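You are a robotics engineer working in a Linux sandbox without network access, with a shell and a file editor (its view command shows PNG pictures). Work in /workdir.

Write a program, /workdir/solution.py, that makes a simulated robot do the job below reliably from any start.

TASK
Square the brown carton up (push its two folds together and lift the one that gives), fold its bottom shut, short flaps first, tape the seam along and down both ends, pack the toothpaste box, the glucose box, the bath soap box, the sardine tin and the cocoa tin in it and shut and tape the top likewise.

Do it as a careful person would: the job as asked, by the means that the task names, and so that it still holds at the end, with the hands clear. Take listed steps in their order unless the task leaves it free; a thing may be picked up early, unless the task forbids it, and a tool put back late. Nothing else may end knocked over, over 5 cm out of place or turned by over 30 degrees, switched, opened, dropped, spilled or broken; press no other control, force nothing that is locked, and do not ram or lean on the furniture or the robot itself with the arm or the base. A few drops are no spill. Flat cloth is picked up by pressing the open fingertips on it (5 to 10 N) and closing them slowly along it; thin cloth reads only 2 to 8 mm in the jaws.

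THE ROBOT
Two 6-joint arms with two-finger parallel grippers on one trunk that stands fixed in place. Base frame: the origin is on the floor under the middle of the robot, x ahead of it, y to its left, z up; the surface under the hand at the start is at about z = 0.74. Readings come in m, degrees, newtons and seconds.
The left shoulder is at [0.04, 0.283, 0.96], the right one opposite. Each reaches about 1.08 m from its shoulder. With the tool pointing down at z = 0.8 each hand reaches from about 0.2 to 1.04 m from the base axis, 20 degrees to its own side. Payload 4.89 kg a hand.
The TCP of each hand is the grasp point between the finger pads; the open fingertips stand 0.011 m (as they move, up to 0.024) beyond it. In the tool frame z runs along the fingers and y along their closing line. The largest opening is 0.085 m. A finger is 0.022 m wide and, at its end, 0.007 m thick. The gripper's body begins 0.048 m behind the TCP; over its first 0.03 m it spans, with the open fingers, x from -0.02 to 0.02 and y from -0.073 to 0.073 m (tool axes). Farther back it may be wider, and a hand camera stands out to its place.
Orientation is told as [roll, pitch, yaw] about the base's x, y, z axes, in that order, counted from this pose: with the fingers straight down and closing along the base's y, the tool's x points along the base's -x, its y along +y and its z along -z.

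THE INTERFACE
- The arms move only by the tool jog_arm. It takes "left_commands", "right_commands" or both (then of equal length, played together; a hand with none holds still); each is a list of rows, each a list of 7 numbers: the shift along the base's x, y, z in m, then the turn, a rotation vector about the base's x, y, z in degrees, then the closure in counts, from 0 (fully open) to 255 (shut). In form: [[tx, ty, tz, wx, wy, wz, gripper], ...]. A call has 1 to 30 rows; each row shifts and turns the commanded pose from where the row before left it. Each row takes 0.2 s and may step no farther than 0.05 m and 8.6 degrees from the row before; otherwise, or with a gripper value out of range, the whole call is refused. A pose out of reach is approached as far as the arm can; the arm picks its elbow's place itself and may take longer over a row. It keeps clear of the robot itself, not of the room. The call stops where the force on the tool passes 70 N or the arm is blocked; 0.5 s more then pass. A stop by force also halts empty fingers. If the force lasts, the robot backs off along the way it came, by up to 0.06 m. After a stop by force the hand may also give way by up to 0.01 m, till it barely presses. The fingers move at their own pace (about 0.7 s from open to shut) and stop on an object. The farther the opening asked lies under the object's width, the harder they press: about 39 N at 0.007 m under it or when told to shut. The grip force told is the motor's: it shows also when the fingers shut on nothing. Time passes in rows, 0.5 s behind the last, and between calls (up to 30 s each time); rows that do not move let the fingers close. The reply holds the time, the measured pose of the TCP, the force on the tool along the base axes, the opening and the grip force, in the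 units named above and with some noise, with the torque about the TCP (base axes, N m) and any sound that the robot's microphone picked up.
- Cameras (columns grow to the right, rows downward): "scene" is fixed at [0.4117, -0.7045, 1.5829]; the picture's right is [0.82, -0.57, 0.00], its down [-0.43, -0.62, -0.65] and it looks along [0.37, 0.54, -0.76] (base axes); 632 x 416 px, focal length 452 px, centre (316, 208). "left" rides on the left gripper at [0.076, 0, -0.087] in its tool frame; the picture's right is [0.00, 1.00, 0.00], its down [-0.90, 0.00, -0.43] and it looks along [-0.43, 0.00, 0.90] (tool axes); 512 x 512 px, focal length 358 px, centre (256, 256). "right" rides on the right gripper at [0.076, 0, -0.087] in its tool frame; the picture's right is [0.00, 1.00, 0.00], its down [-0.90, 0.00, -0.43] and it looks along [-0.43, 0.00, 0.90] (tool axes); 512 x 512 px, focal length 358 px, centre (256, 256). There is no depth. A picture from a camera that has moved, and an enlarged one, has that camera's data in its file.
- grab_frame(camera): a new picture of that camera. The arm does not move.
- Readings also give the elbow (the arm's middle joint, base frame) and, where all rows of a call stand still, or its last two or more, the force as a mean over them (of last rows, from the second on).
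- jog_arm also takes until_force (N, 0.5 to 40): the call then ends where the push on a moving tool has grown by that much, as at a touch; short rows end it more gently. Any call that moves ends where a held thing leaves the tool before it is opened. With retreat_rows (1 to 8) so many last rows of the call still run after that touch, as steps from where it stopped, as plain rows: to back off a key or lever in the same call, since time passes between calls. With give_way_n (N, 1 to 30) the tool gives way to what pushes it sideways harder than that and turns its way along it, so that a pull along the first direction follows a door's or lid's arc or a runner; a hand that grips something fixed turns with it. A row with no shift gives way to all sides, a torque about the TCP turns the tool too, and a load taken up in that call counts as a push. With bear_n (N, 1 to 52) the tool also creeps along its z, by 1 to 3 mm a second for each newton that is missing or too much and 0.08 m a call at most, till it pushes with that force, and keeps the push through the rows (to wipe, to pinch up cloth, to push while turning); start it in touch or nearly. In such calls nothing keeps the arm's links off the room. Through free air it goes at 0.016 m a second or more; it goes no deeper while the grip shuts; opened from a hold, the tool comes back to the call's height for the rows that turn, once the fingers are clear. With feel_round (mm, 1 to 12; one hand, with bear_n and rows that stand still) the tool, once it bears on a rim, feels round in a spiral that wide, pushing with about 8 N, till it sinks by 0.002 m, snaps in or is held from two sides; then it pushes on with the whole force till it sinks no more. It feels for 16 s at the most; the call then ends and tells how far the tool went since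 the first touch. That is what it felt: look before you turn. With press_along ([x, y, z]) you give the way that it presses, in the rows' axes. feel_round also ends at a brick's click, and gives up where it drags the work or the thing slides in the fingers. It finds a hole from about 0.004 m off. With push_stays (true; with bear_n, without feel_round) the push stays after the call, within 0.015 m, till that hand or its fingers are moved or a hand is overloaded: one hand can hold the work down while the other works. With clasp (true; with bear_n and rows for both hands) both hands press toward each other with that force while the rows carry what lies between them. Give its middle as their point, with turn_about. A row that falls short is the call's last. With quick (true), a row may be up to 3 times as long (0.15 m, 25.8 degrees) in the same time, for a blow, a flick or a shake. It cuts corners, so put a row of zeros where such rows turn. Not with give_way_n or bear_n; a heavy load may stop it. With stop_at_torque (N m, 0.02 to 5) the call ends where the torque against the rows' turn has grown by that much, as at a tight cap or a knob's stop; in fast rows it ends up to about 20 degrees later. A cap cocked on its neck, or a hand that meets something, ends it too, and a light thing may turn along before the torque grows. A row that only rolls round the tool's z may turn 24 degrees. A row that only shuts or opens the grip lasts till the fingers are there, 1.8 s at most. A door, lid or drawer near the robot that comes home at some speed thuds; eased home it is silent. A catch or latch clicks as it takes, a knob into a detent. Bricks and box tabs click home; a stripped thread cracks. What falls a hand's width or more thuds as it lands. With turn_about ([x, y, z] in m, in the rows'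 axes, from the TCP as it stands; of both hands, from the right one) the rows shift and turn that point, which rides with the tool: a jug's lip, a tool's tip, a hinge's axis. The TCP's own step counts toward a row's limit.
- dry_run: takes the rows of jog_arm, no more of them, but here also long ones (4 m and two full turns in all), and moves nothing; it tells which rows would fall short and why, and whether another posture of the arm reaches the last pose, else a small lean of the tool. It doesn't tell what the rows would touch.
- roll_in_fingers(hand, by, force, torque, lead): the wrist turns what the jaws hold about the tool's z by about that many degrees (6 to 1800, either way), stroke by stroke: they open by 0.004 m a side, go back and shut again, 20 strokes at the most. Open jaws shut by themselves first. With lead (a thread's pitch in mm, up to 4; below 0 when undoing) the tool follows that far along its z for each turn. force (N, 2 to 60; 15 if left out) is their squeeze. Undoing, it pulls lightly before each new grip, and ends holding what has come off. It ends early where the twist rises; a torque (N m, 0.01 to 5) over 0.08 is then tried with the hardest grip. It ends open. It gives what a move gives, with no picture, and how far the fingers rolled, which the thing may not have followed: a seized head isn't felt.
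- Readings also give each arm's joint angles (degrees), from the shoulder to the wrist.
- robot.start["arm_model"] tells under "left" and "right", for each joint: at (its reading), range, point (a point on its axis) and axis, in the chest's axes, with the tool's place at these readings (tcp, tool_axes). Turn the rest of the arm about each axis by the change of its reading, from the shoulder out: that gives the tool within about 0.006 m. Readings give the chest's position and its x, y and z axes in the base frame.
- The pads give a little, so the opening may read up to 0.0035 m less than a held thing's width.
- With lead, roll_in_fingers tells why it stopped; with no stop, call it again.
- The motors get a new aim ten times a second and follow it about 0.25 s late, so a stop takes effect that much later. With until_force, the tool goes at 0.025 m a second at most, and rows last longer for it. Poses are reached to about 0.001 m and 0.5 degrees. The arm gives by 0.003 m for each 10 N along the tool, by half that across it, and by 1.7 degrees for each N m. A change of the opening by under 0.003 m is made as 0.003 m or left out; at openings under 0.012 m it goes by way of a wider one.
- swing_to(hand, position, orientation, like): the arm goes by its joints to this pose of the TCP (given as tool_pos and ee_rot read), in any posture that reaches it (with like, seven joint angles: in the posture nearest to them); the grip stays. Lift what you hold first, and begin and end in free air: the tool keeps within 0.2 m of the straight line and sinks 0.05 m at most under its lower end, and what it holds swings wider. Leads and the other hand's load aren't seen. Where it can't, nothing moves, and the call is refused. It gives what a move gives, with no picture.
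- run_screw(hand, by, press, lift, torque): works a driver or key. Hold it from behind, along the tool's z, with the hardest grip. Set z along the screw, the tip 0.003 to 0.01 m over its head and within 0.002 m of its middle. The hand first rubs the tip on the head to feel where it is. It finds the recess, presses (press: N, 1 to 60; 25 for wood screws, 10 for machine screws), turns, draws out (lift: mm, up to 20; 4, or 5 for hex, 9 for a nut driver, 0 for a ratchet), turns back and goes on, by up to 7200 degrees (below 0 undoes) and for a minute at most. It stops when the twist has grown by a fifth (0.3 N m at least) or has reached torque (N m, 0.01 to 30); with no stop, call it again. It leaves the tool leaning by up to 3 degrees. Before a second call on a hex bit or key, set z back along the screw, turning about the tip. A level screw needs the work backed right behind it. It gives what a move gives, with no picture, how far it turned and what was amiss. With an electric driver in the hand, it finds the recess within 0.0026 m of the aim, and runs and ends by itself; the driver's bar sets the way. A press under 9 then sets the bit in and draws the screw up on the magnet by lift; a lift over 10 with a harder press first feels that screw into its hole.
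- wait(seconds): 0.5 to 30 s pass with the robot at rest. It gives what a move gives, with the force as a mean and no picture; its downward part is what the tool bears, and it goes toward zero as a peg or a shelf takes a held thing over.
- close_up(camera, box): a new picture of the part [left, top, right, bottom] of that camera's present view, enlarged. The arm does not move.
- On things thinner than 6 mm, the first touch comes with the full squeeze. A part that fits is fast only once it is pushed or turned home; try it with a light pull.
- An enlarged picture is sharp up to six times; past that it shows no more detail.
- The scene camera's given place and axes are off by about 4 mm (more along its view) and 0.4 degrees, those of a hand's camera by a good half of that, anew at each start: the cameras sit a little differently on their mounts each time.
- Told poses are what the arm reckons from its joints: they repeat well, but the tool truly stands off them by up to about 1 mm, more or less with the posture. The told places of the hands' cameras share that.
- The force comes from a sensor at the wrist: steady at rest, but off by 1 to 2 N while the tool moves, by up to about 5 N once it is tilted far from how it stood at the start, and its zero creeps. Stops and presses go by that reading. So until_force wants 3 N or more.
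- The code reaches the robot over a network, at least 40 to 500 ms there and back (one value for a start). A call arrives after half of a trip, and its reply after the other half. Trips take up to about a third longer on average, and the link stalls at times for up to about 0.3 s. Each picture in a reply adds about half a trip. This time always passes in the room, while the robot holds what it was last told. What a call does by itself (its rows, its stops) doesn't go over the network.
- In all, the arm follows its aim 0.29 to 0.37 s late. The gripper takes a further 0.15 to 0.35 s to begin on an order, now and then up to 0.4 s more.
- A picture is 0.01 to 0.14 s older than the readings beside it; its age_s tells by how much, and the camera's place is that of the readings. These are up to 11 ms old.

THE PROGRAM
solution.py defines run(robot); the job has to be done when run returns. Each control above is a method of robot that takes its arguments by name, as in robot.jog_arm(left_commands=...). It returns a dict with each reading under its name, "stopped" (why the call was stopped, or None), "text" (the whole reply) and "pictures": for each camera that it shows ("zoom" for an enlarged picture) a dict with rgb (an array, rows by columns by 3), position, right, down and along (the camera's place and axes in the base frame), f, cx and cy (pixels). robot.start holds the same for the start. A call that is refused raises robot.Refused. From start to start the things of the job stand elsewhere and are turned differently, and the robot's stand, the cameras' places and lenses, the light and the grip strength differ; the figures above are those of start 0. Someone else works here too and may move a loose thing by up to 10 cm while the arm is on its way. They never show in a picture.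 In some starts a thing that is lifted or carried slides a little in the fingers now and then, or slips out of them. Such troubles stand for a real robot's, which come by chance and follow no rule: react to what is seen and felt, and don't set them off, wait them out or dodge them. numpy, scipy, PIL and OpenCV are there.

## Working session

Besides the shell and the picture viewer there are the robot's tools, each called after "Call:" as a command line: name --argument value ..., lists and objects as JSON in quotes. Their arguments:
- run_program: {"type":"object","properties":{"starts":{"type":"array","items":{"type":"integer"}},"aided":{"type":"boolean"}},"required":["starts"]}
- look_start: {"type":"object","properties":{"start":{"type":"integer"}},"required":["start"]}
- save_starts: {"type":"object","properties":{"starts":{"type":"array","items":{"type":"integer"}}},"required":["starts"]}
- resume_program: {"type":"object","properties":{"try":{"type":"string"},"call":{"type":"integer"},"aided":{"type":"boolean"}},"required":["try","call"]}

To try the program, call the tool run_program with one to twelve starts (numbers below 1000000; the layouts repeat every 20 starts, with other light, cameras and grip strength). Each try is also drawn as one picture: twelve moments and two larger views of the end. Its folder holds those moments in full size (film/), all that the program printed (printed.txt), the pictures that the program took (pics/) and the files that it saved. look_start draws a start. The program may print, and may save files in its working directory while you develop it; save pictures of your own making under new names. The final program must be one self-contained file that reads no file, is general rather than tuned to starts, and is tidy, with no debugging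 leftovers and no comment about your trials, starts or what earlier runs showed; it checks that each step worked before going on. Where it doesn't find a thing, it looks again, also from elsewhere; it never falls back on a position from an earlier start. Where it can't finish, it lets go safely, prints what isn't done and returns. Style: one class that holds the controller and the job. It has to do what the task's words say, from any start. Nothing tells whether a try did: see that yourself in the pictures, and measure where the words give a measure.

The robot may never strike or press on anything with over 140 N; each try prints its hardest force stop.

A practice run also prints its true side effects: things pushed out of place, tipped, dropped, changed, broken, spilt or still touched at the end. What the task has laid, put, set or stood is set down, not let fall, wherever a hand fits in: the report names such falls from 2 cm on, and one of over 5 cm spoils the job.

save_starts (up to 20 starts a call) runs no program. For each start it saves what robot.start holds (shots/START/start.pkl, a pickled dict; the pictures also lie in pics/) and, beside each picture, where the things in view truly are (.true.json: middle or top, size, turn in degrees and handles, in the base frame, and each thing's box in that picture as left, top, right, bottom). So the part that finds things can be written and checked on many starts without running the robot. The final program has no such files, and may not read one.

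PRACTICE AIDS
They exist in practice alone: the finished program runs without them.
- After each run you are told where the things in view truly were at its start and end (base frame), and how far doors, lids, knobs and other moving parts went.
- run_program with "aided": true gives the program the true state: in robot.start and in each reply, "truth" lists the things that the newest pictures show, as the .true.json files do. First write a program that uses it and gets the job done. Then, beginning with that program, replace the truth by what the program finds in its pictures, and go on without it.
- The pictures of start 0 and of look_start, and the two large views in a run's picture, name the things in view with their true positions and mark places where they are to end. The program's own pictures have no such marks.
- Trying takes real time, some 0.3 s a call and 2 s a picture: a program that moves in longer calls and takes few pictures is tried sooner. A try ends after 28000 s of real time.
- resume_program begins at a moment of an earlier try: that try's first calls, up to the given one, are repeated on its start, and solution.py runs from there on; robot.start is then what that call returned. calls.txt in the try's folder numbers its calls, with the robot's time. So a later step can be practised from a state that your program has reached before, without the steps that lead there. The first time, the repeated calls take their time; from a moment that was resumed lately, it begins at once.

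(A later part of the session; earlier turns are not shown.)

Call:
run_program --starts '[21,23,26,35]' --aided true

```text
start 21: the program ran to its end; ended at 712 s after 392 calls; force stops 0; side effects: none; picture: runs/023_start21/film.png
truly, at the start (base frame, m): brown carton middle [0.716, -0.148, 0.742], turned -114.0 degrees; toothpaste box middle [0.752, 0.077, 0.757], turned 65.0 degrees; brown carton inside top [0.675, -0.13, 0.828], turned -114.0 degrees; glucose box middle [0.894, 0.135, 0.76], turned 95.0 degrees; bath soap box middle [0.552, 0.206, 0.756], turned -96.0 degrees; sardine tin middle [0.725, 0.209, 0.753], turned -8.0 degrees; cocoa tin middle [0.592, 0.072, 0.762], turned -26.0 degrees; brown carton back bottom flap middle [0.562, -0.265, 0.752], turned to 0.0 degrees (shut 90.0, open 0.0); brown carton right bottom flap middle [0.551, -0.299, 0.745], turned to -0.0 degrees (shut 90.0, open 0.0); brown carton back wall middle [0.648, -0.303, 0.752], turned to 178.0 degrees (shut 90.0, open 0.0); brown carton right wall middle [0.634, -0.335, 0.745], turned to 2.0 degrees (shut 90.0, open 0.0); brown carton front bottom flap middle [0.63, -0.11, 0.742], turned to 0.0 degrees (shut 90.0, open 0.0); brown carton left bottom flap middle [0.648, -0.079, 0.749], turned to 0.0 degrees (shut 90.0, open 0.0); brown carton back top flap middle [0.734, -0.341, 0.752], turned to 0.0 degrees (shut 90.0, open 0.0); brown carton right top flap middle [0.716, -0.371, 0.745], turned to -0.0 degrees (shut 90.0, open 0.0); brown carton left wall middle [0.73, -0.115, 0.749], turned to 2.0 degrees (shut 90.0, open 0.0)
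truly, at the end (base frame, m): brown carton middle [0.679, -0.164, 0.792], turned -71.0 degrees
truly, parts that move: brown carton back bottom flap turns from 90 (shut) to 0 (open) degrees: 0 at the start, -0.2 to 90.3 on the way, 90 at the end; brown carton right bottom flap turns from 90 (shut) to 0 (open) degrees: -0 at the start, -0 to 94.4 on the way, 89.7 at the end; brown carton back wall turns from 90 (shut) to 0 (open) degrees: 178 at the start, 45 to 178 on the way, 90.4 at the end; brown carton right wall turns from 90 (shut) to 0 (open) degrees: 2 at the start, 2 to 135 on the way, 89.6 at the end; brown carton front bottom flap turns from 90 (shut) to 0 (open) degrees: 0 at the start, -0.5 to 90.3 on the way, 90 at the end; brown carton left bottom flap turns from 90 (shut) to 0 (open) degrees: 0 at the start, 0 to 95.3 on the way, 89.7 at the end; brown carton back top flap turns from 90 (shut) to 0 (open) degrees: 0 at the start, -1.1 to 90.3 on the way, 90.1 at the end; brown carton right top flap turns from 90 (shut) to 0 (open) degrees: -0 at the start, -0 to 91.3 on the way, 90 at the end
Mishap: the fingers met something at the sardine tin
Mishap: nothing is where a hand should press
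Mishap: nothing is where a hand should press
The carton is packed and taped.

start 23: the program ran to its end; ended at 888 s after 430 calls; force stops 0; side effects: none; picture: runs/023_start23/film.png
truly, at the start (base frame, m): brown carton middle [0.642, -0.214, 0.742], turned -86.0 degrees; toothpaste box middle [0.7, 0.159, 0.757], turned -20.0 degrees; brown carton inside top [0.598, -0.217, 0.828], turned -86.0 degrees; glucose box middle [0.635, -0.016, 0.76], turned -37.0 degrees; bath soap box middle [0.513, -0.024, 0.756], turned 120.0 degrees; sardine tin middle [0.525, 0.12, 0.753], turned -135.0 degrees; cocoa tin middle [0.769, -0.032, 0.762], turned 43.0 degrees; brown carton back bottom flap middle [0.561, -0.39, 0.752], turned to 0.0 degrees (shut 90.0, open 0.0); brown carton back wall middle [0.655, -0.383, 0.752], turned to 178.0 degrees (shut 90.0, open 0.0); red tape gun middle [0.628, -0.581, 0.769], turned 23.0 degrees; brown carton back top flap middle [0.748, -0.376, 0.752], turned to 0.0 degrees (shut 90.0, open 0.0); brown carton front bottom flap middle [0.549, -0.221, 0.742], turned to 0.0 degrees (shut 90.0, open 0.0); brown carton left bottom flap middle [0.55, -0.185, 0.749], turned to 0.0 degrees (shut 90.0, open 0.0); brown carton left wall middle [0.64, -0.179, 0.749], turned to 2.0 degrees (shut 90.0, open 0.0); brown carton front top flap middle [0.736, -0.207, 0.742], turned to 0.0 degrees (shut 90.0, open 0.0); brown carton left top flap middle [0.729, -0.172, 0.749], turned to 0.0 degrees (shut 90.0, open 0.0)
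truly, at the end (base frame, m): brown carton middle [0.642, -0.203, 0.792], turned -70.0 degrees; toothpaste box middle [0.701, 0.159, 0.757], turned -20.0 degrees; glucose box middle [0.591, -0.247, 0.766], turned 21.0 degrees; bath soap box middle [0.566, -0.181, 0.79], turned -158.0 degrees; cocoa tin middle [0.573, -0.259, 0.809], turned 49.0 degrees; brown carton right top flap middle [0.603, -0.347, 0.882], turned to -0.0 degrees (shut 90.0, open 0.0); red tape gun middle [0.627, -0.575, 0.769], turned 24.0 degrees; brown carton back top flap middle [0.48, -0.262, 0.886], turned to 1.0 degrees (shut 90.0, open 0.0); brown carton right wall middle [0.603, -0.347, 0.792], turned to 90.1 degrees (shut 90.0, open 0.0)
truly, parts that move: brown carton back bottom flap turns from 90 (shut) to 0 (open) degrees: 0 at the start, 0 to 90.3 on the way, 90 at the end; brown carton back wall turns from 90 (shut) to 0 (open) degrees: 178 at the start, 45 to 178 on the way, 89.9 at the end; brown carton back top flap turns from 90 (shut) to 0 (open) degrees: 0 at the start, -2.1 to 1.1 on the way, 1 at the end; brown carton front bottom flap turns from 90 (shut) to 0 (open) degrees: 0 at the start, 0 to 90.3 on the way, 90 at the end; brown carton left bottom flap turns from 90 (shut) to 0 (open) degrees: 0 at the start, 0 to 92.4 on the way, 89.7 at the end; brown carton left wall turns from 90 (shut) to 0 (open) degrees: 2 at the start, 2 to 135 on the way, 90.1 at the end; brown carton front top flap turns from 90 (shut) to 0 (open) degrees: 0 at the start, -0.3 to 2.7 on the way, 0.8 at the end; brown carton left top flap turns from 90 (shut) to 0 (open) degrees: 0 at the start, -0.5 to 0 on the way, -0.5 at the end
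Mishap: the fingers met something at the sardine tin
Mishap: stopped in row 4 (left hand): the held thing left the tool; the commanded pose is now the measured one
Mishap: the toothpaste box does not go into the carton
Mishap: the toothpaste box does not go into the carton
Mishap: the toothpaste box does not go into the carton
Mishap: the toothpaste box does not go into the carton
Mishap: the toothpaste box does not go into the carton
Giving up: the toothpaste box is still outside. Not done: pack the toothpaste box, shut and tape the top.

start 26: the program ran to its end; ended at 638 s after 323 calls; force stops 0; side effects: none; picture: runs/023_start26/film.png
truly, at the start (base frame, m): toothpaste box middle [0.917, 0.096, 0.757], turned 170.0 degrees; brown carton inside top [0.657, -0.009, 0.828], turned -118.0 degrees; glucose box middle [0.819, 0.224, 0.76], turned -19.0 degrees; bath soap box middle [0.637, 0.195, 0.756], turned -3.0 degrees; sardine tin middle [0.687, 0.303, 0.753], turned -66.0 degrees; cocoa tin middle [0.52, 0.155, 0.762], turned -112.0 degrees; brown carton back wall middle [0.617, -0.18, 0.752], turned to 178.0 degrees (shut 90.0, open 0.0); brown carton back top flap middle [0.7, -0.224, 0.752], turned to 0.0 degrees (shut 90.0, open 0.0); brown carton back bottom flap middle [0.534, -0.136, 0.752], turned to 0.0 degrees (shut 90.0, open 0.0); brown carton front top flap middle [0.779, -0.074, 0.742], turned to 0.0 degrees (shut 90.0, open 0.0); brown carton left wall middle [0.713, 0.001, 0.749], turned to 2.0 degrees (shut 90.0, open 0.0); brown carton front bottom flap middle [0.613, 0.014, 0.742], turned to 0.0 degrees (shut 90.0, open 0.0); brown carton left top flap middle [0.792, -0.041, 0.749], turned to 0.0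 degrees (shut 90.0, open 0.0); brown carton left bottom flap middle [0.633, 0.043, 0.749], turned to 0.0 degrees (shut 90.0, open 0.0); carton leaflet middle [1.016, -0.217, 0.873], turned -88.0 degrees; red tape gun middle [0.725, -0.53, 0.769], turned -2.0 degrees
truly, at the end (base frame, m): brown carton middle [0.68, -0.162, 0.792], turned -70.0 degrees; red tape gun middle [0.731, -0.528, 0.769], turned -1.0 degrees
truly, parts that move: brown carton back wall turns from 90 (shut) to 0 (open) degrees: 178 at the start, 45 to 178 on the way, 90.3 at the end; brown carton back top flap turns from 90 (shut) to 0 (open) degrees: 0 at the start, -1.1 to 90.3 on the way, 90.1 at the end; brown carton back bottom flap turns from 90 (shut) to 0 (open) degrees: 0 at the start, 0 to 90.3 on the way, 90 at the end; brown carton front top flap turns from 90 (shut) to 0 (open) degrees: 0 at the start, -0.3 to 90.3 on the way, 90.2 at the end; brown carton left wall turns from 90 (shut) to 0 (open) degrees: 2 at the start, 2 to 135 on the way, 89.7 at the end; brown carton front bottom flap turns from 90 (shut) to 0 (open) degrees: 0 at the start, 0 to 90.3 on the way, 90 at the end; brown carton left top flap turns from 90 (shut) to 0 (open) degrees: 0 at the start, 0 to 92.7 on the way, 89.9 at the end; brown carton left bottom flap turns from 90 (shut) to 0 (open) degrees: 0 at the start, 0 to 94.2 on the way, 89.7 at the end
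The carton is packed and taped.

start 35: the program ran to its end; ended at 845 s after 390 calls; force stops 0; side effects: none; picture: runs/023_start35/film.png
truly, at the start (base frame, m): brown carton middle [0.677, -0.285, 0.742], turned -107.0 degrees; toothpaste box middle [0.88, -0.057, 0.757], turned -133.0 degrees; brown carton inside top [0.634, -0.272, 0.828], turned -107.0 degrees; glucose box middle [0.714, -0.01, 0.76], turned 178.0 degrees; bath soap box middle [0.68, 0.129, 0.756], turned 145.0 degrees; sardine tin middle [0.529, 0.026, 0.753], turned -101.0 degrees; cocoa tin middle [0.504, -0.086, 0.762], turned 95.0 degrees; brown carton back wall middle [0.628, -0.448, 0.752], turned to 178.0 degrees (shut 90.0, open 0.0); brown carton back bottom flap middle [0.538, -0.421, 0.752], turned to 0.0 degrees (shut 90.0, open 0.0); brown carton right wall middle [0.618, -0.481, 0.745], turned to 2.0 degrees (shut 90.0, open 0.0); brown carton back top flap middle [0.718, -0.475, 0.752], turned to 0.0 degrees (shut 90.0, open 0.0); brown carton right bottom flap middle [0.532, -0.455, 0.745], turned to -0.0 degrees (shut 90.0, open 0.0); brown carton right top flap middle [0.704, -0.507, 0.745], turned to -0.0 degrees (shut 90.0, open 0.0); brown carton front bottom flap middle [0.587, -0.258, 0.742], turned to 0.0 degrees (shut 90.0, open 0.0); brown carton left wall middle [0.687, -0.251, 0.749], turned to 2.0 degrees (shut 90.0, open 0.0); brown carton front top flap middle [0.766, -0.312, 0.742], turned to 0.0 degrees (shut 90.0, open 0.0)
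truly, at the end (base frame, m): brown carton middle [0.478, -0.127, 0.876], turned -76.0 degrees; toothpaste box middle [0.88, -0.057, 0.757], turned -133.0 degrees; brown carton inside top [0.562, -0.105, 0.921], turned -76.0 degrees; glucose box middle [0.76, 0.021, 0.76], turned 178.0 degrees; bath soap box middle [0.68, 0.129, 0.756], turned 145.0 degrees; sardine tin middle [0.519, 0.067, 0.753], turned -102.0 degrees; cocoa tin middle [0.622, 0.061, 0.762], turned 94.0 degrees; brown carton left wall middle [0.532, 0.013, 0.876], turned to 89.9 degrees (shut 90.0, open 0.0); red tape gun middle [0.68, -0.704, 0.769], turned 9.0 degrees; brown carton left bottom flap middle [0.542, -0.029, 0.925], turned to 87.4 degrees (shut 90.0, open 0.0)
truly, parts that move: brown carton back wall turns from 90 (shut) to 0 (open) degrees: 178 at the start, 45 to 178 on the way, 90.1 at the end; brown carton back bottom flap turns from 90 (shut) to 0 (open) degrees: 0 at the start, 0 to 90.3 on the way, 51.9 at the end; brown carton right wall turns from 90 (shut) to 0 (open) degrees: 2 at the start, 2 to 135 on the way, 89.9 at the end; brown carton back top flap turns from 90 (shut) to 0 (open) degrees: 0 at the start, -1.2 to 1.2 on the way, 1.2 at the end; brown carton right bottom flap turns from 90 (shut) to 0 (open) degrees: -0 at the start, -0 to 94.7 on the way, 87.4 at the end; brown carton right top flap turns from 90 (shut) to 0 (open) degrees: -0 at the start, -0 to -0 on the way, -0 at the end; brown carton front bottom flap turns from 90 (shut) to 0 (open) degrees: 0 at the start, -0.3 to 90.3 on the way, 52 at the end; brown carton left wall turns from 90 (shut) to 0 (open) degrees: 2 at the start, 2 to 135 on the way, 89.9 at the end
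Mishap: the tape gun has slid in the fingers
Mishap: the tape gun has slid in the fingers
Mishap: the tape gun has slid in the fingers
Mishap: the tape gun has slid in the fingers
Mishap: the tape gun does not stay in the fingers
Mishap: the tape gun has slid in the fingers
Mishap: the tape gun has slid in the fingers
Mishap: the tape gun has slid in the fingers
Mishap: the tape gun has slid in the fingers
Mishap: the tape gun does not stay in the fingers
Mishap: the tape gun has slid in the fingers
Mishap: the tape gun has slid in the fingers
Mishap: the tape gun has slid in the fingers
Mishap: the tape gun has slid in the fingers
Mishap: the tape gun does not stay in the fingers
Giving up: the bottom shows no tape along its seam and down both ends. Not done: shut and tape the bottom, stand it upright, pack the sardine tin, pack the glucose box, pack the cocoa tin, pack the bath soap box, pack the toothpaste box, shut and tape the top.
```

```bash
cd /workdir; ls; wc -l src/*
```

```text
__pycache__
data.py
dev.py
e1.py
e10.py
e2.py
e3.py
e4.py
e5.py
e6.py
e7.py
e8.py
e9.py
flaps.py
gaps.py
geo.py
ik.py
kin.py
layouts.py
lg.sh
lib.py
main.py
mk.sh
mock.py
mock2.py
mont.py
pics
res.py
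rundata.py
runs
shots
show.sh
solution.py
src
src_v1
start0
sub.py
tmp
vis.py
x_full.py
  159 src/a_head.py
  205 src/b_vision.py
  115 src/c_motion.py
  123 src/d_look.py
  199 src/e_carton.py
  148 src/f_tape.py
  241 src/g_goods.py
   99 src/h_job.py
    2 src/z_run.py
 1291 total
```

```bash
cd /workdir; cat src/a_head.py src/b_vision.py
```

```text
"""Square up a flat carton, tape its bottom, pack five goods in it and tape its top.

The carton's own axes are u (across the seam, away from the robot) and v (along the seam, to the left).
A place is (x, y, yaw) on the table. A tool pose is (position, rotation, opening).
"""
import contextlib
import re

import cv2
import numpy as np
from scipy import ndimage, optimize
from scipy.spatial import cKDTree
from scipy.spatial.transform import Rotation

X, Y, Z = np.eye(3)
TABLE = 0.74

# Robot
SIDE = {"left": 1, "right": -1}
ARM_BASE = {"left": np.array([0.06, 0.42]), "right": np.array([0.06, -0.42])}
LOWEST_HEADING = -205.0
OPEN, SHUT = 0.085, 0.0
TRAVEL_HEIGHT = 1.08
STIFFNESS = 3000.0
# Where a hand looks over the table from: x, height and lean
LOOKOUTS = ((0.45, 1.24, 0), (0.68, 1.2, 5), (0.54, 1.14, 0), (0.75, 1.12, 5))
LOOKOUT_Y = {"left": 0.11, "right": -0.45}
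CAMERA_IN_TOOL = {"position": np.array([0.076, 0, -0.087]), "right": Y,
                  "down": np.array([-0.902, 0, -0.431]), "along": np.array([-0.431, 0, 0.902])}

# Carton: half sizes between the middles of the walls, and heights over the table
HALF_U, HALF_V, CARD = 0.087, 0.122, 0.0035
FLAT_U, FLAT_V = 0.136, 0.205
HINGE = {"bottom": 0.187, "top": 0.104}
FLOOR, CEILING = 0.007, 0.098
HEIGHT = {"flat": 0.009, "lying": 0.177, "bottom open": 0.270, "bottom shut": 0.186,
          "lying taped": 0.177, "top open": 0.187, "top shut": 0.103}
WALL_MIDDLE = {"lying": 0.089, "bottom": 0.136, "top": 0.054}
SPRUNG_BACK = 37.0
WORK_YAW = 20.0

# Goods in packing order, the tins at the bottom: size, u of the middle in the carton, and the v to try in turn
GOODS = {
    "sardine tin": ((0.104, 0.056, 0.027), 0.021, (0.046, -0.027)),
    "glucose box": ((0.095, 0.050, 0.040), 0.021, (-0.027, 0.046)),
    "cocoa tin": ((0.054, 0.054, 0.044), 0.0, (-0.084, -0.03)),
    "bath soap box": ((0.085, 0.052, 0.033), 0.021, (0.046, -0.027, -0.046)),
    "toothpaste box": ((0.150, 0.040, 0.034), 0.0, (-0.027, 0.046, -0.046)),
}
ROUND = "cocoa tin"
HAND_U = 0.021
# Heights of a good's underside while it is carried
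CARRY_HEIGHT, OVER_RIM = 0.062, 0.222

# Tape gun lying on its side: x runs from the handle to the roller, z up from the table
GUN = "tape gun"
GUN_GRIP = np.array([-0.042, -0.0145, 0.028])
GUN_ROLLER = np.array([0.1415, -0.048, 0.029])
GUN_HUB = np.array([0.0365, 0.011, 0.053])
ROLLER_RADIUS, ROLL_RADIUS, HUB_RADIUS, HANDLE_WIDTH = 0.012, 0.054, 0.037, 0.022
TAPE_DOWN = 0.057


def turn(axis, degrees):
    return Rotation.from_rotvec(np.asarray(axis, float) * degrees, degrees=True).as_matrix()


def down(heading):
    """Tool rotation with the fingers straight down; at heading 0 the camera is on the robot's side."""
    return turn(Z, heading) @ np.diag([-1.0, 1.0, -1.0])


GUN_TO_TOOL = turn(Y, -25) @ down(180)


def wrap(degrees, period=360.0):
    return (degrees + period / 2) % period - period / 2


def lean_and_heading(rotation):
    """Splits a tool rotation into a level rotation vector and a heading that the wrist can turn to."""
    axis = np.cross(-Z, rotation[:, 2])
    sine = np.linalg.norm(axis)
    lean = axis / max(sine, 1e-9) * np.degrees(np.arctan2(sine, -rotation[2, 2]))
    upright = turn(lean, -1.0) @ rotation
    heading = np.degrees(np.arctan2(-upright[1, 0], -upright[0, 0]))
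    return np.array([lean[0], lean[1], (heading - LOWEST_HEADING) % 360 + LOWEST_HEADING])


def tip_length(opening):
    """How far the fingertips stand beyond the TCP."""
    return 0.011 + 0.0498 * (np.sqrt(1 - ((opening / 2 - 0.0045) / 0.0572) ** 2) - 0.747)


def touching(rotation, opening, point, normal, finger=0, gap=0.002):
    """The pose with one fingertip (1 or -1) or both (0) just off a surface at that point."""
    edges = (finger * opening / 2, finger * (opening / 2 + 0.007)) if finger else (-opening / 2, opening / 2)
    corners = np.array([[x, y, tip_length(opening)] for x in (-0.011, 0.011) for y in edges]) @ rotation.T
    middle = corners.mean(0)
    return point - middle + normal * (gap - ((corners - middle) @ normal).min()), rotation, opening


def shifted(pose, shift, opening=None):
    return pose[0] + shift, pose[1], pose[2] if opening is None else opening


def backed(pose, distance, opening=None):
    return shifted(pose, -distance * pose[1][:, 2], opening)


def on_table(place, points):
    """Base coordinates of points given in the axes of a thing at that place."""
    return np.asarray(points, float) @ turn(Z, place[2]).T + [place[0], place[1], TABLE]


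def rectangle(half_u, half_v, spacing=0.008):
    u = np.linspace(-half_u, half_u, int(2 * half_u / spacing) + 2)
    v = np.linspace(-half_v, half_v, int(2 * half_v / spacing) + 2)
    return np.array([(a, b, 0.0) for a in u for b in v if abs(a) == half_u or abs(b) == half_v])


def circle(centre, radius, count=24):
    angles = np.linspace(0, 2 * np.pi, count, endpoint=False)
    return np.asarray(centre, float) + radius * np.column_stack([np.cos(angles), np.sin(angles), 0 * angles])


def size_of(name, on_side):
    length, width, height = GOODS[name][0]
    return (length, height, width) if on_side else (length, width, height)


def footprint(name, on_side):
    """Points round a good or the tape gun, in its own axes."""
    if name == GUN:
        return np.vstack([circle(GUN_HUB, ROLL_RADIUS), circle(GUN_ROLLER, ROLLER_RADIUS, 8),
                          rectangle(0.07, 0.011) + [-0.085, -0.0145, 0], rectangle(0.03, 0.02) + [0.1, -0.03, 0]])
    length, width, _ = size_of(name, on_side)
    return circle((0, 0, 0), width / 2) if name == ROUND and not on_side else rectangle(length / 2, width / 2)


def room(points, place, half_u, half_v, middle_u=0.0):
    """Least distance from the points to a rectangle at that place; below 0 if one lies in it."""
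    if not len(points):
        return 1.0
    cosine, sine = np.cos(np.radians(place[2])), np.sin(np.radians(place[2]))
    x, y = points[:, 0] - place[0], points[:, 1] - place[1]
    u, v = np.abs(cosine * x + sine * y - middle_u) - half_u, np.abs(cosine * y - sine * x) - half_v
    return (np.hypot(np.maximum(u, 0), np.maximum(v, 0)) + np.minimum(np.maximum(u, v), 0)).min()


def reach(hand, point):
    return np.linalg.norm(np.asarray(point)[:2] - ARM_BASE[hand])


def apart(first, second, period=180.0):
    """How far two places differ, with a turn counted at 0.1 m from the middle."""
    return np.hypot(*(first[:2] - second[:2])) + 0.1 * abs(np.radians(wrap(first[2] - second[2], period)))


# Colours as (log R/G, log B/G), in the light that gives the table its listed colour
HUES = {
    "table": [(-0.33, -0.12), (-0.25, -0.11)],
    "white": [(-0.03, 0.0), (0.04, -0.1), (-0.13, 0.05)],
    "card": [(0.19, -0.27), (0.24, -0.36)],
    "tape": [(0.34, -0.6)],
    "orange": [(0.5, -0.9), (0.55, -1.3)],
    "pink": [(0.22, 0.13), (0.45, 0.2), (0.9, 0.45)],
    "red": [(0.8, -0.07)],
    "blue": [(-0.3, 0.16), (-0.7, 0.27), (-1.3, 0.33)],
    "gold": [(0.02, -0.27), (0.1, -0.5)],
    "green": [(-0.3, -0.5)],
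}
COLOURS = [*HUES, "dark"]
# What each thing shows: first the colour that gives it away, then its other colours
LOOKS = {
    "sardine tin": ("gold", "blue", "white"),
    "glucose box": ("orange", "white", "tape"),
    "cocoa tin": ("white",),
    "bath soap box": ("pink", "red"),
    "toothpaste box": ("blue", "white"),
    GUN: ("red",),
    "carton": ("card", "tape"),
}
# Matches from which a thing is taken for certain, and under which it counts as not seen
CERTAIN, UNSEEN = 0.85, 0.55


def colour_map(rgb):
    """The index in COLOURS of every pixel, after balancing the picture on the table."""
    logs = np.log(cv2.GaussianBlur(rgb.astype(np.float32), (0, 0), 0.7) + 4)
    hue = np.stack([logs[..., 0] - logs[..., 1], logs[..., 2] - logs[..., 1]], -1)
    light = logs.mean(-1)
    table = (hue[..., 0] < -0.17) & (np.abs(hue[..., 1] + 0.12) < 0.14) & (light > 3.8)
    level = 4.6
    if table.mean() > 0.02:
        hue += HUES["table"][0] - np.median(hue[table], axis=0)
        level = np.median(light[table])
    index, samples = zip(*[(i, sample) for i, name in enumerate(HUES) for sample in HUES[name]])
    colours = np.array(index, np.uint8)[cKDTree(samples).query(hue)[1]]
    neutral = np.isin(colours, [COLOURS.index(name) for name in ("white", "gold")])
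    colours[(light < level - 1.1) | (neutral & (light < level - 0.45))] = COLOURS.index("dark")
    return colours


def read_view(picture, opening):
    """A hand camera's picture with its colours; the hand's own fingers count as dark."""
    view = dict(picture, colours=colour_map(picture["rgb"]))
    for side in (1, -1):
        finger = [(x, side * (opening / 2 + y), z) for x in (-0.0125, 0.0125)
                  for y, z in ((-0.001, -0.03), (-0.001, tip_length(opening) + 0.001), (0.009, tip_length(opening) + 0.001),
                               (0.016, 0.005), (0.035, -0.035))]
        outline = pixels(dict(view, **CAMERA_IN_TOOL), finger).astype(np.int32)
        cv2.fillConvexPoly(view["colours"], cv2.convexHull(outline), COLOURS.index("dark"))
    return view


def showing(view, *names):
    return np.isin(view["colours"], [COLOURS.index(name) for name in names])


def pixels(view, points):
    """Where points fall in a picture, as (column, row) indices."""
    local = (np.asarray(points) - view["position"]) @ np.column_stack([view["right"], view["down"], view["along"]])
    return view["f"] * local[..., :2] / np.maximum(local[..., 2:], 0.01) + [view["cx"] - 0.5, view["cy"] - 0.5]


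def sample(image, spots, outside=None):
    """Values of an image at (column, row) spots; beyond its border those of the border, or the given value."""
    mode = {"mode": "nearest"} if outside is None else {"cval": outside}
    return ndimage.map_coordinates(image, [spots[..., 1], spots[..., 0]], order=1, output=float, **mode)


def table_grid(height, spacing=0.005):
    x, y = np.meshgrid(np.arange(0.2, 1.25, spacing), np.arange(-1.0, 0.7, spacing), indexing="ij")
    return np.stack([x, y, np.full(x.shape, TABLE + height)], -1)


def block(half_u, half_v, bottom, top):
    return np.array([(u, v, z) for u in (-half_u, half_u) for v in (-half_v, half_v) for z in (bottom, top)])


def appearance(name, on_side):
    """A thing's colours, and the convex parts that show them as corner points in its own axes."""
    colours = LOOKS[name]
    if name == GUN:
        return colours, [circle(GUN_HUB, HUB_RADIUS), block(0.066, 0.0105, 0.016, 0.043) + [-0.0865, -0.0145, 0]]
    length, width, height = GOODS[name][0]
    points = block(length / 2, width / 2, 0, height)
    if name.endswith("tin"):
        radius = width / 2 if name == ROUND else 0.016
        corners = block(length / 2 - radius, width / 2 - radius, 0 if on_side else height, height)
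        points = np.vstack([circle(corner, radius) for corner in np.unique(corners, axis=0)])
        colours = ("green", *colours) if on_side else colours
    return colours, [points[:, [0, 2, 1]] + [0, -height / 2, width / 2] if on_side else points]


def carton_shape(stage):
    """The carton's corner points in its own axes; the flaps are a little narrower than their walls."""
    height = HEIGHT[stage]
    if stage == "flat":
        return np.vstack([block(FLAT_U, FLAT_V - 0.006, 0, height), block(0.05, FLAT_V - 0.002, 0, height)])
    if stage.startswith("lying"):
        points = np.vstack([block(FLAT_U - 0.001, HALF_V - 0.006, 0, height), block(FLAT_U - 0.004, HALF_V, 0.006, height - 0.006)])
        return np.minimum(points, [0.05, 1, 1]) if stage == "lying taped" else points
    return np.vstack([block(HALF_U, HALF_V - 0.006, 0.002, height), block(HALF_U - 0.006, HALF_V, 0.002, height - 0.003)])


def silhouette(view, part):
    corners = pixels(view, part)
    return corners[cv2.convexHull(corners.astype(np.float32), returnPoints=False)[:, 0]]


def own_pixels(view, colours):
    """1 where a picture shows these colours or small print within them, nan where it is dark, else 0."""
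    own = showing(view, *colours)
    patches = ndimage.label(~own)[0]
    own |= (np.bincount(patches.ravel()) < 600)[patches]
    return np.where(own, 1.0, np.where(showing(view, "dark"), np.nan, 0.0))


def row_sums(own):
    """Running sums along the rows of a score that is 1 on own pixels, 0 on dark ones and -1 on the rest."""
    score = cv2.GaussianBlur(np.nan_to_num(2 * own - 1), (0, 0), 2.0)
    return np.cumsum(score, axis=1) - score / 2


def cover(view, sums, part):
    """The summed score within the silhouette of a convex part."""
    hull = silhouette(view, part)
    top, bottom = np.clip([hull[:, 1].min(), hull[:, 1].max()], 0, len(sums) - 1)
    if bottom - top < 1 or hull[:, 0].max() < 0 or hull[:, 0].min() > sums.shape[1]:
        return 0.0
    rows = top + (np.arange(160) + 0.5) * (bottom - top) / 160
    hull = np.roll(hull, -hull[:, 1].argmin(), 0)
    lowest = hull[:, 1].argmax()
    chains = hull[:lowest + 1], np.vstack([hull[:1], hull[:lowest - 1:-1]])
    right, left = (np.column_stack([np.interp(rows, chain[:, 1], chain[:, 0]), rows]) for chain in chains)
    return (sample(sums, right) - sample(sums, left)).mean() * (bottom - top)


def match(views, owns, parts):
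    """Up to 1: how much of the visible silhouette has own pixels just inside it and none just outside."""
    contrast, length = [], []
    for view, own in zip(views, owns):
        for part in parts:
            hull = silhouette(view, part)
            edges = np.roll(hull, -1, 0) - hull
            spots = hull + edges * np.linspace(0.05, 0.95, 10)[:, None, None]
            sizes = np.maximum(np.linalg.norm(edges, axis=1, keepdims=True), 1e-6)
            band = max(4.0, 0.005 * view["f"] / np.linalg.norm(part.mean(0) - view["position"]))
            outward = band * edges[:, ::-1] * [1, -1] / sizes
            contrast.append((sample(own, spots - outward, np.nan) - np.nan_to_num(sample(own, spots + outward, np.nan))).ravel())
            length.append(np.tile(sizes[:, 0] * np.linalg.norm(part.mean(0) - view["position"]), 10))
    contrast, length = np.concatenate(contrast), np.concatenate(length)
    seen = np.isfinite(contrast)
    return contrast[seen] @ length[seen] / max(length[seen].sum(), 0.5 * length.sum() / len(views))


def fit(views, colours, parts_at, starts, scale):
    """The values that best lay the parts over these colours, and how well they match.

    Each start is a list of guesses, of which the best is refined.
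    """
    owns = [own_pixels(view, colours) for view in views]
    sums = [row_sums(own) for own in owns]

    def loss(values):
        return -sum(cover(view, running, part) for part in parts_at(values) for view, running in zip(views, sums))

    found = [(np.zeros(len(scale)), 0.0)]
    for guesses in starts:
        values = min(guesses, key=loss)
        for size in (1.0, 0.3):
            simplex = values + size * np.vstack([np.zeros(len(scale)), np.diag(scale)])
            values = optimize.minimize(loss, values, method="Nelder-Mead",
                                       options={"initial_simplex": simplex, "xatol": 0.1, "fatol": 0.3}).x
        found.append((values, match(views, owns, parts_at(values))))
        if found[-1][1] > CERTAIN:
            break
    return max(found, key=lambda result: result[1])


def locate(views, colours, parts, size, where, hint=None):
    """Finds a thing where a patch of its first colour, about that wide, shows; gives its place and match."""
    grid = table_grid(parts[0][:, 2].max())
    density = 0.0
    for view in views:
        shown = sample(showing(view, colours[0]), pixels(view, grid), 0) * where(grid)
        density = np.maximum(density, ndimage.gaussian_filter(shown, size / 0.015) - ndimage.gaussian_filter(shown, size / 0.006))
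    peaks = (density == ndimage.maximum_filter(density, int(size / 0.005))) & (density > 0.05)
    starts = [[np.array([*(seed - turn(Z, yaw) @ parts[0].mean(0))[:2], yaw]) for yaw in range(-180, 180, 15)]
              for seed in grid[peaks][np.argsort(-density[peaks])][:6]]
    return fit(views, colours, lambda place: [on_table(place, part) for part in parts],
               starts if hint is None else [[hint]] + starts, (0.01, 0.01, 8))


def tape_contrast(view, carton, points):
    """How much yellower the carton is at these points of the seam's plane than to both sides of them."""
    logs = np.log(cv2.GaussianBlur(view["rgb"].astype(np.float32), (0, 0), 1.5) + 4)
    on, off = ([sample(logs[..., 0] - logs[..., 2], pixels(view, on_table(carton, points + side * u * X))) for side in (1, -1)]
               for u in (0.011, 0.045))
    return np.mean(on, axis=0) - np.mean(off, axis=0)
```

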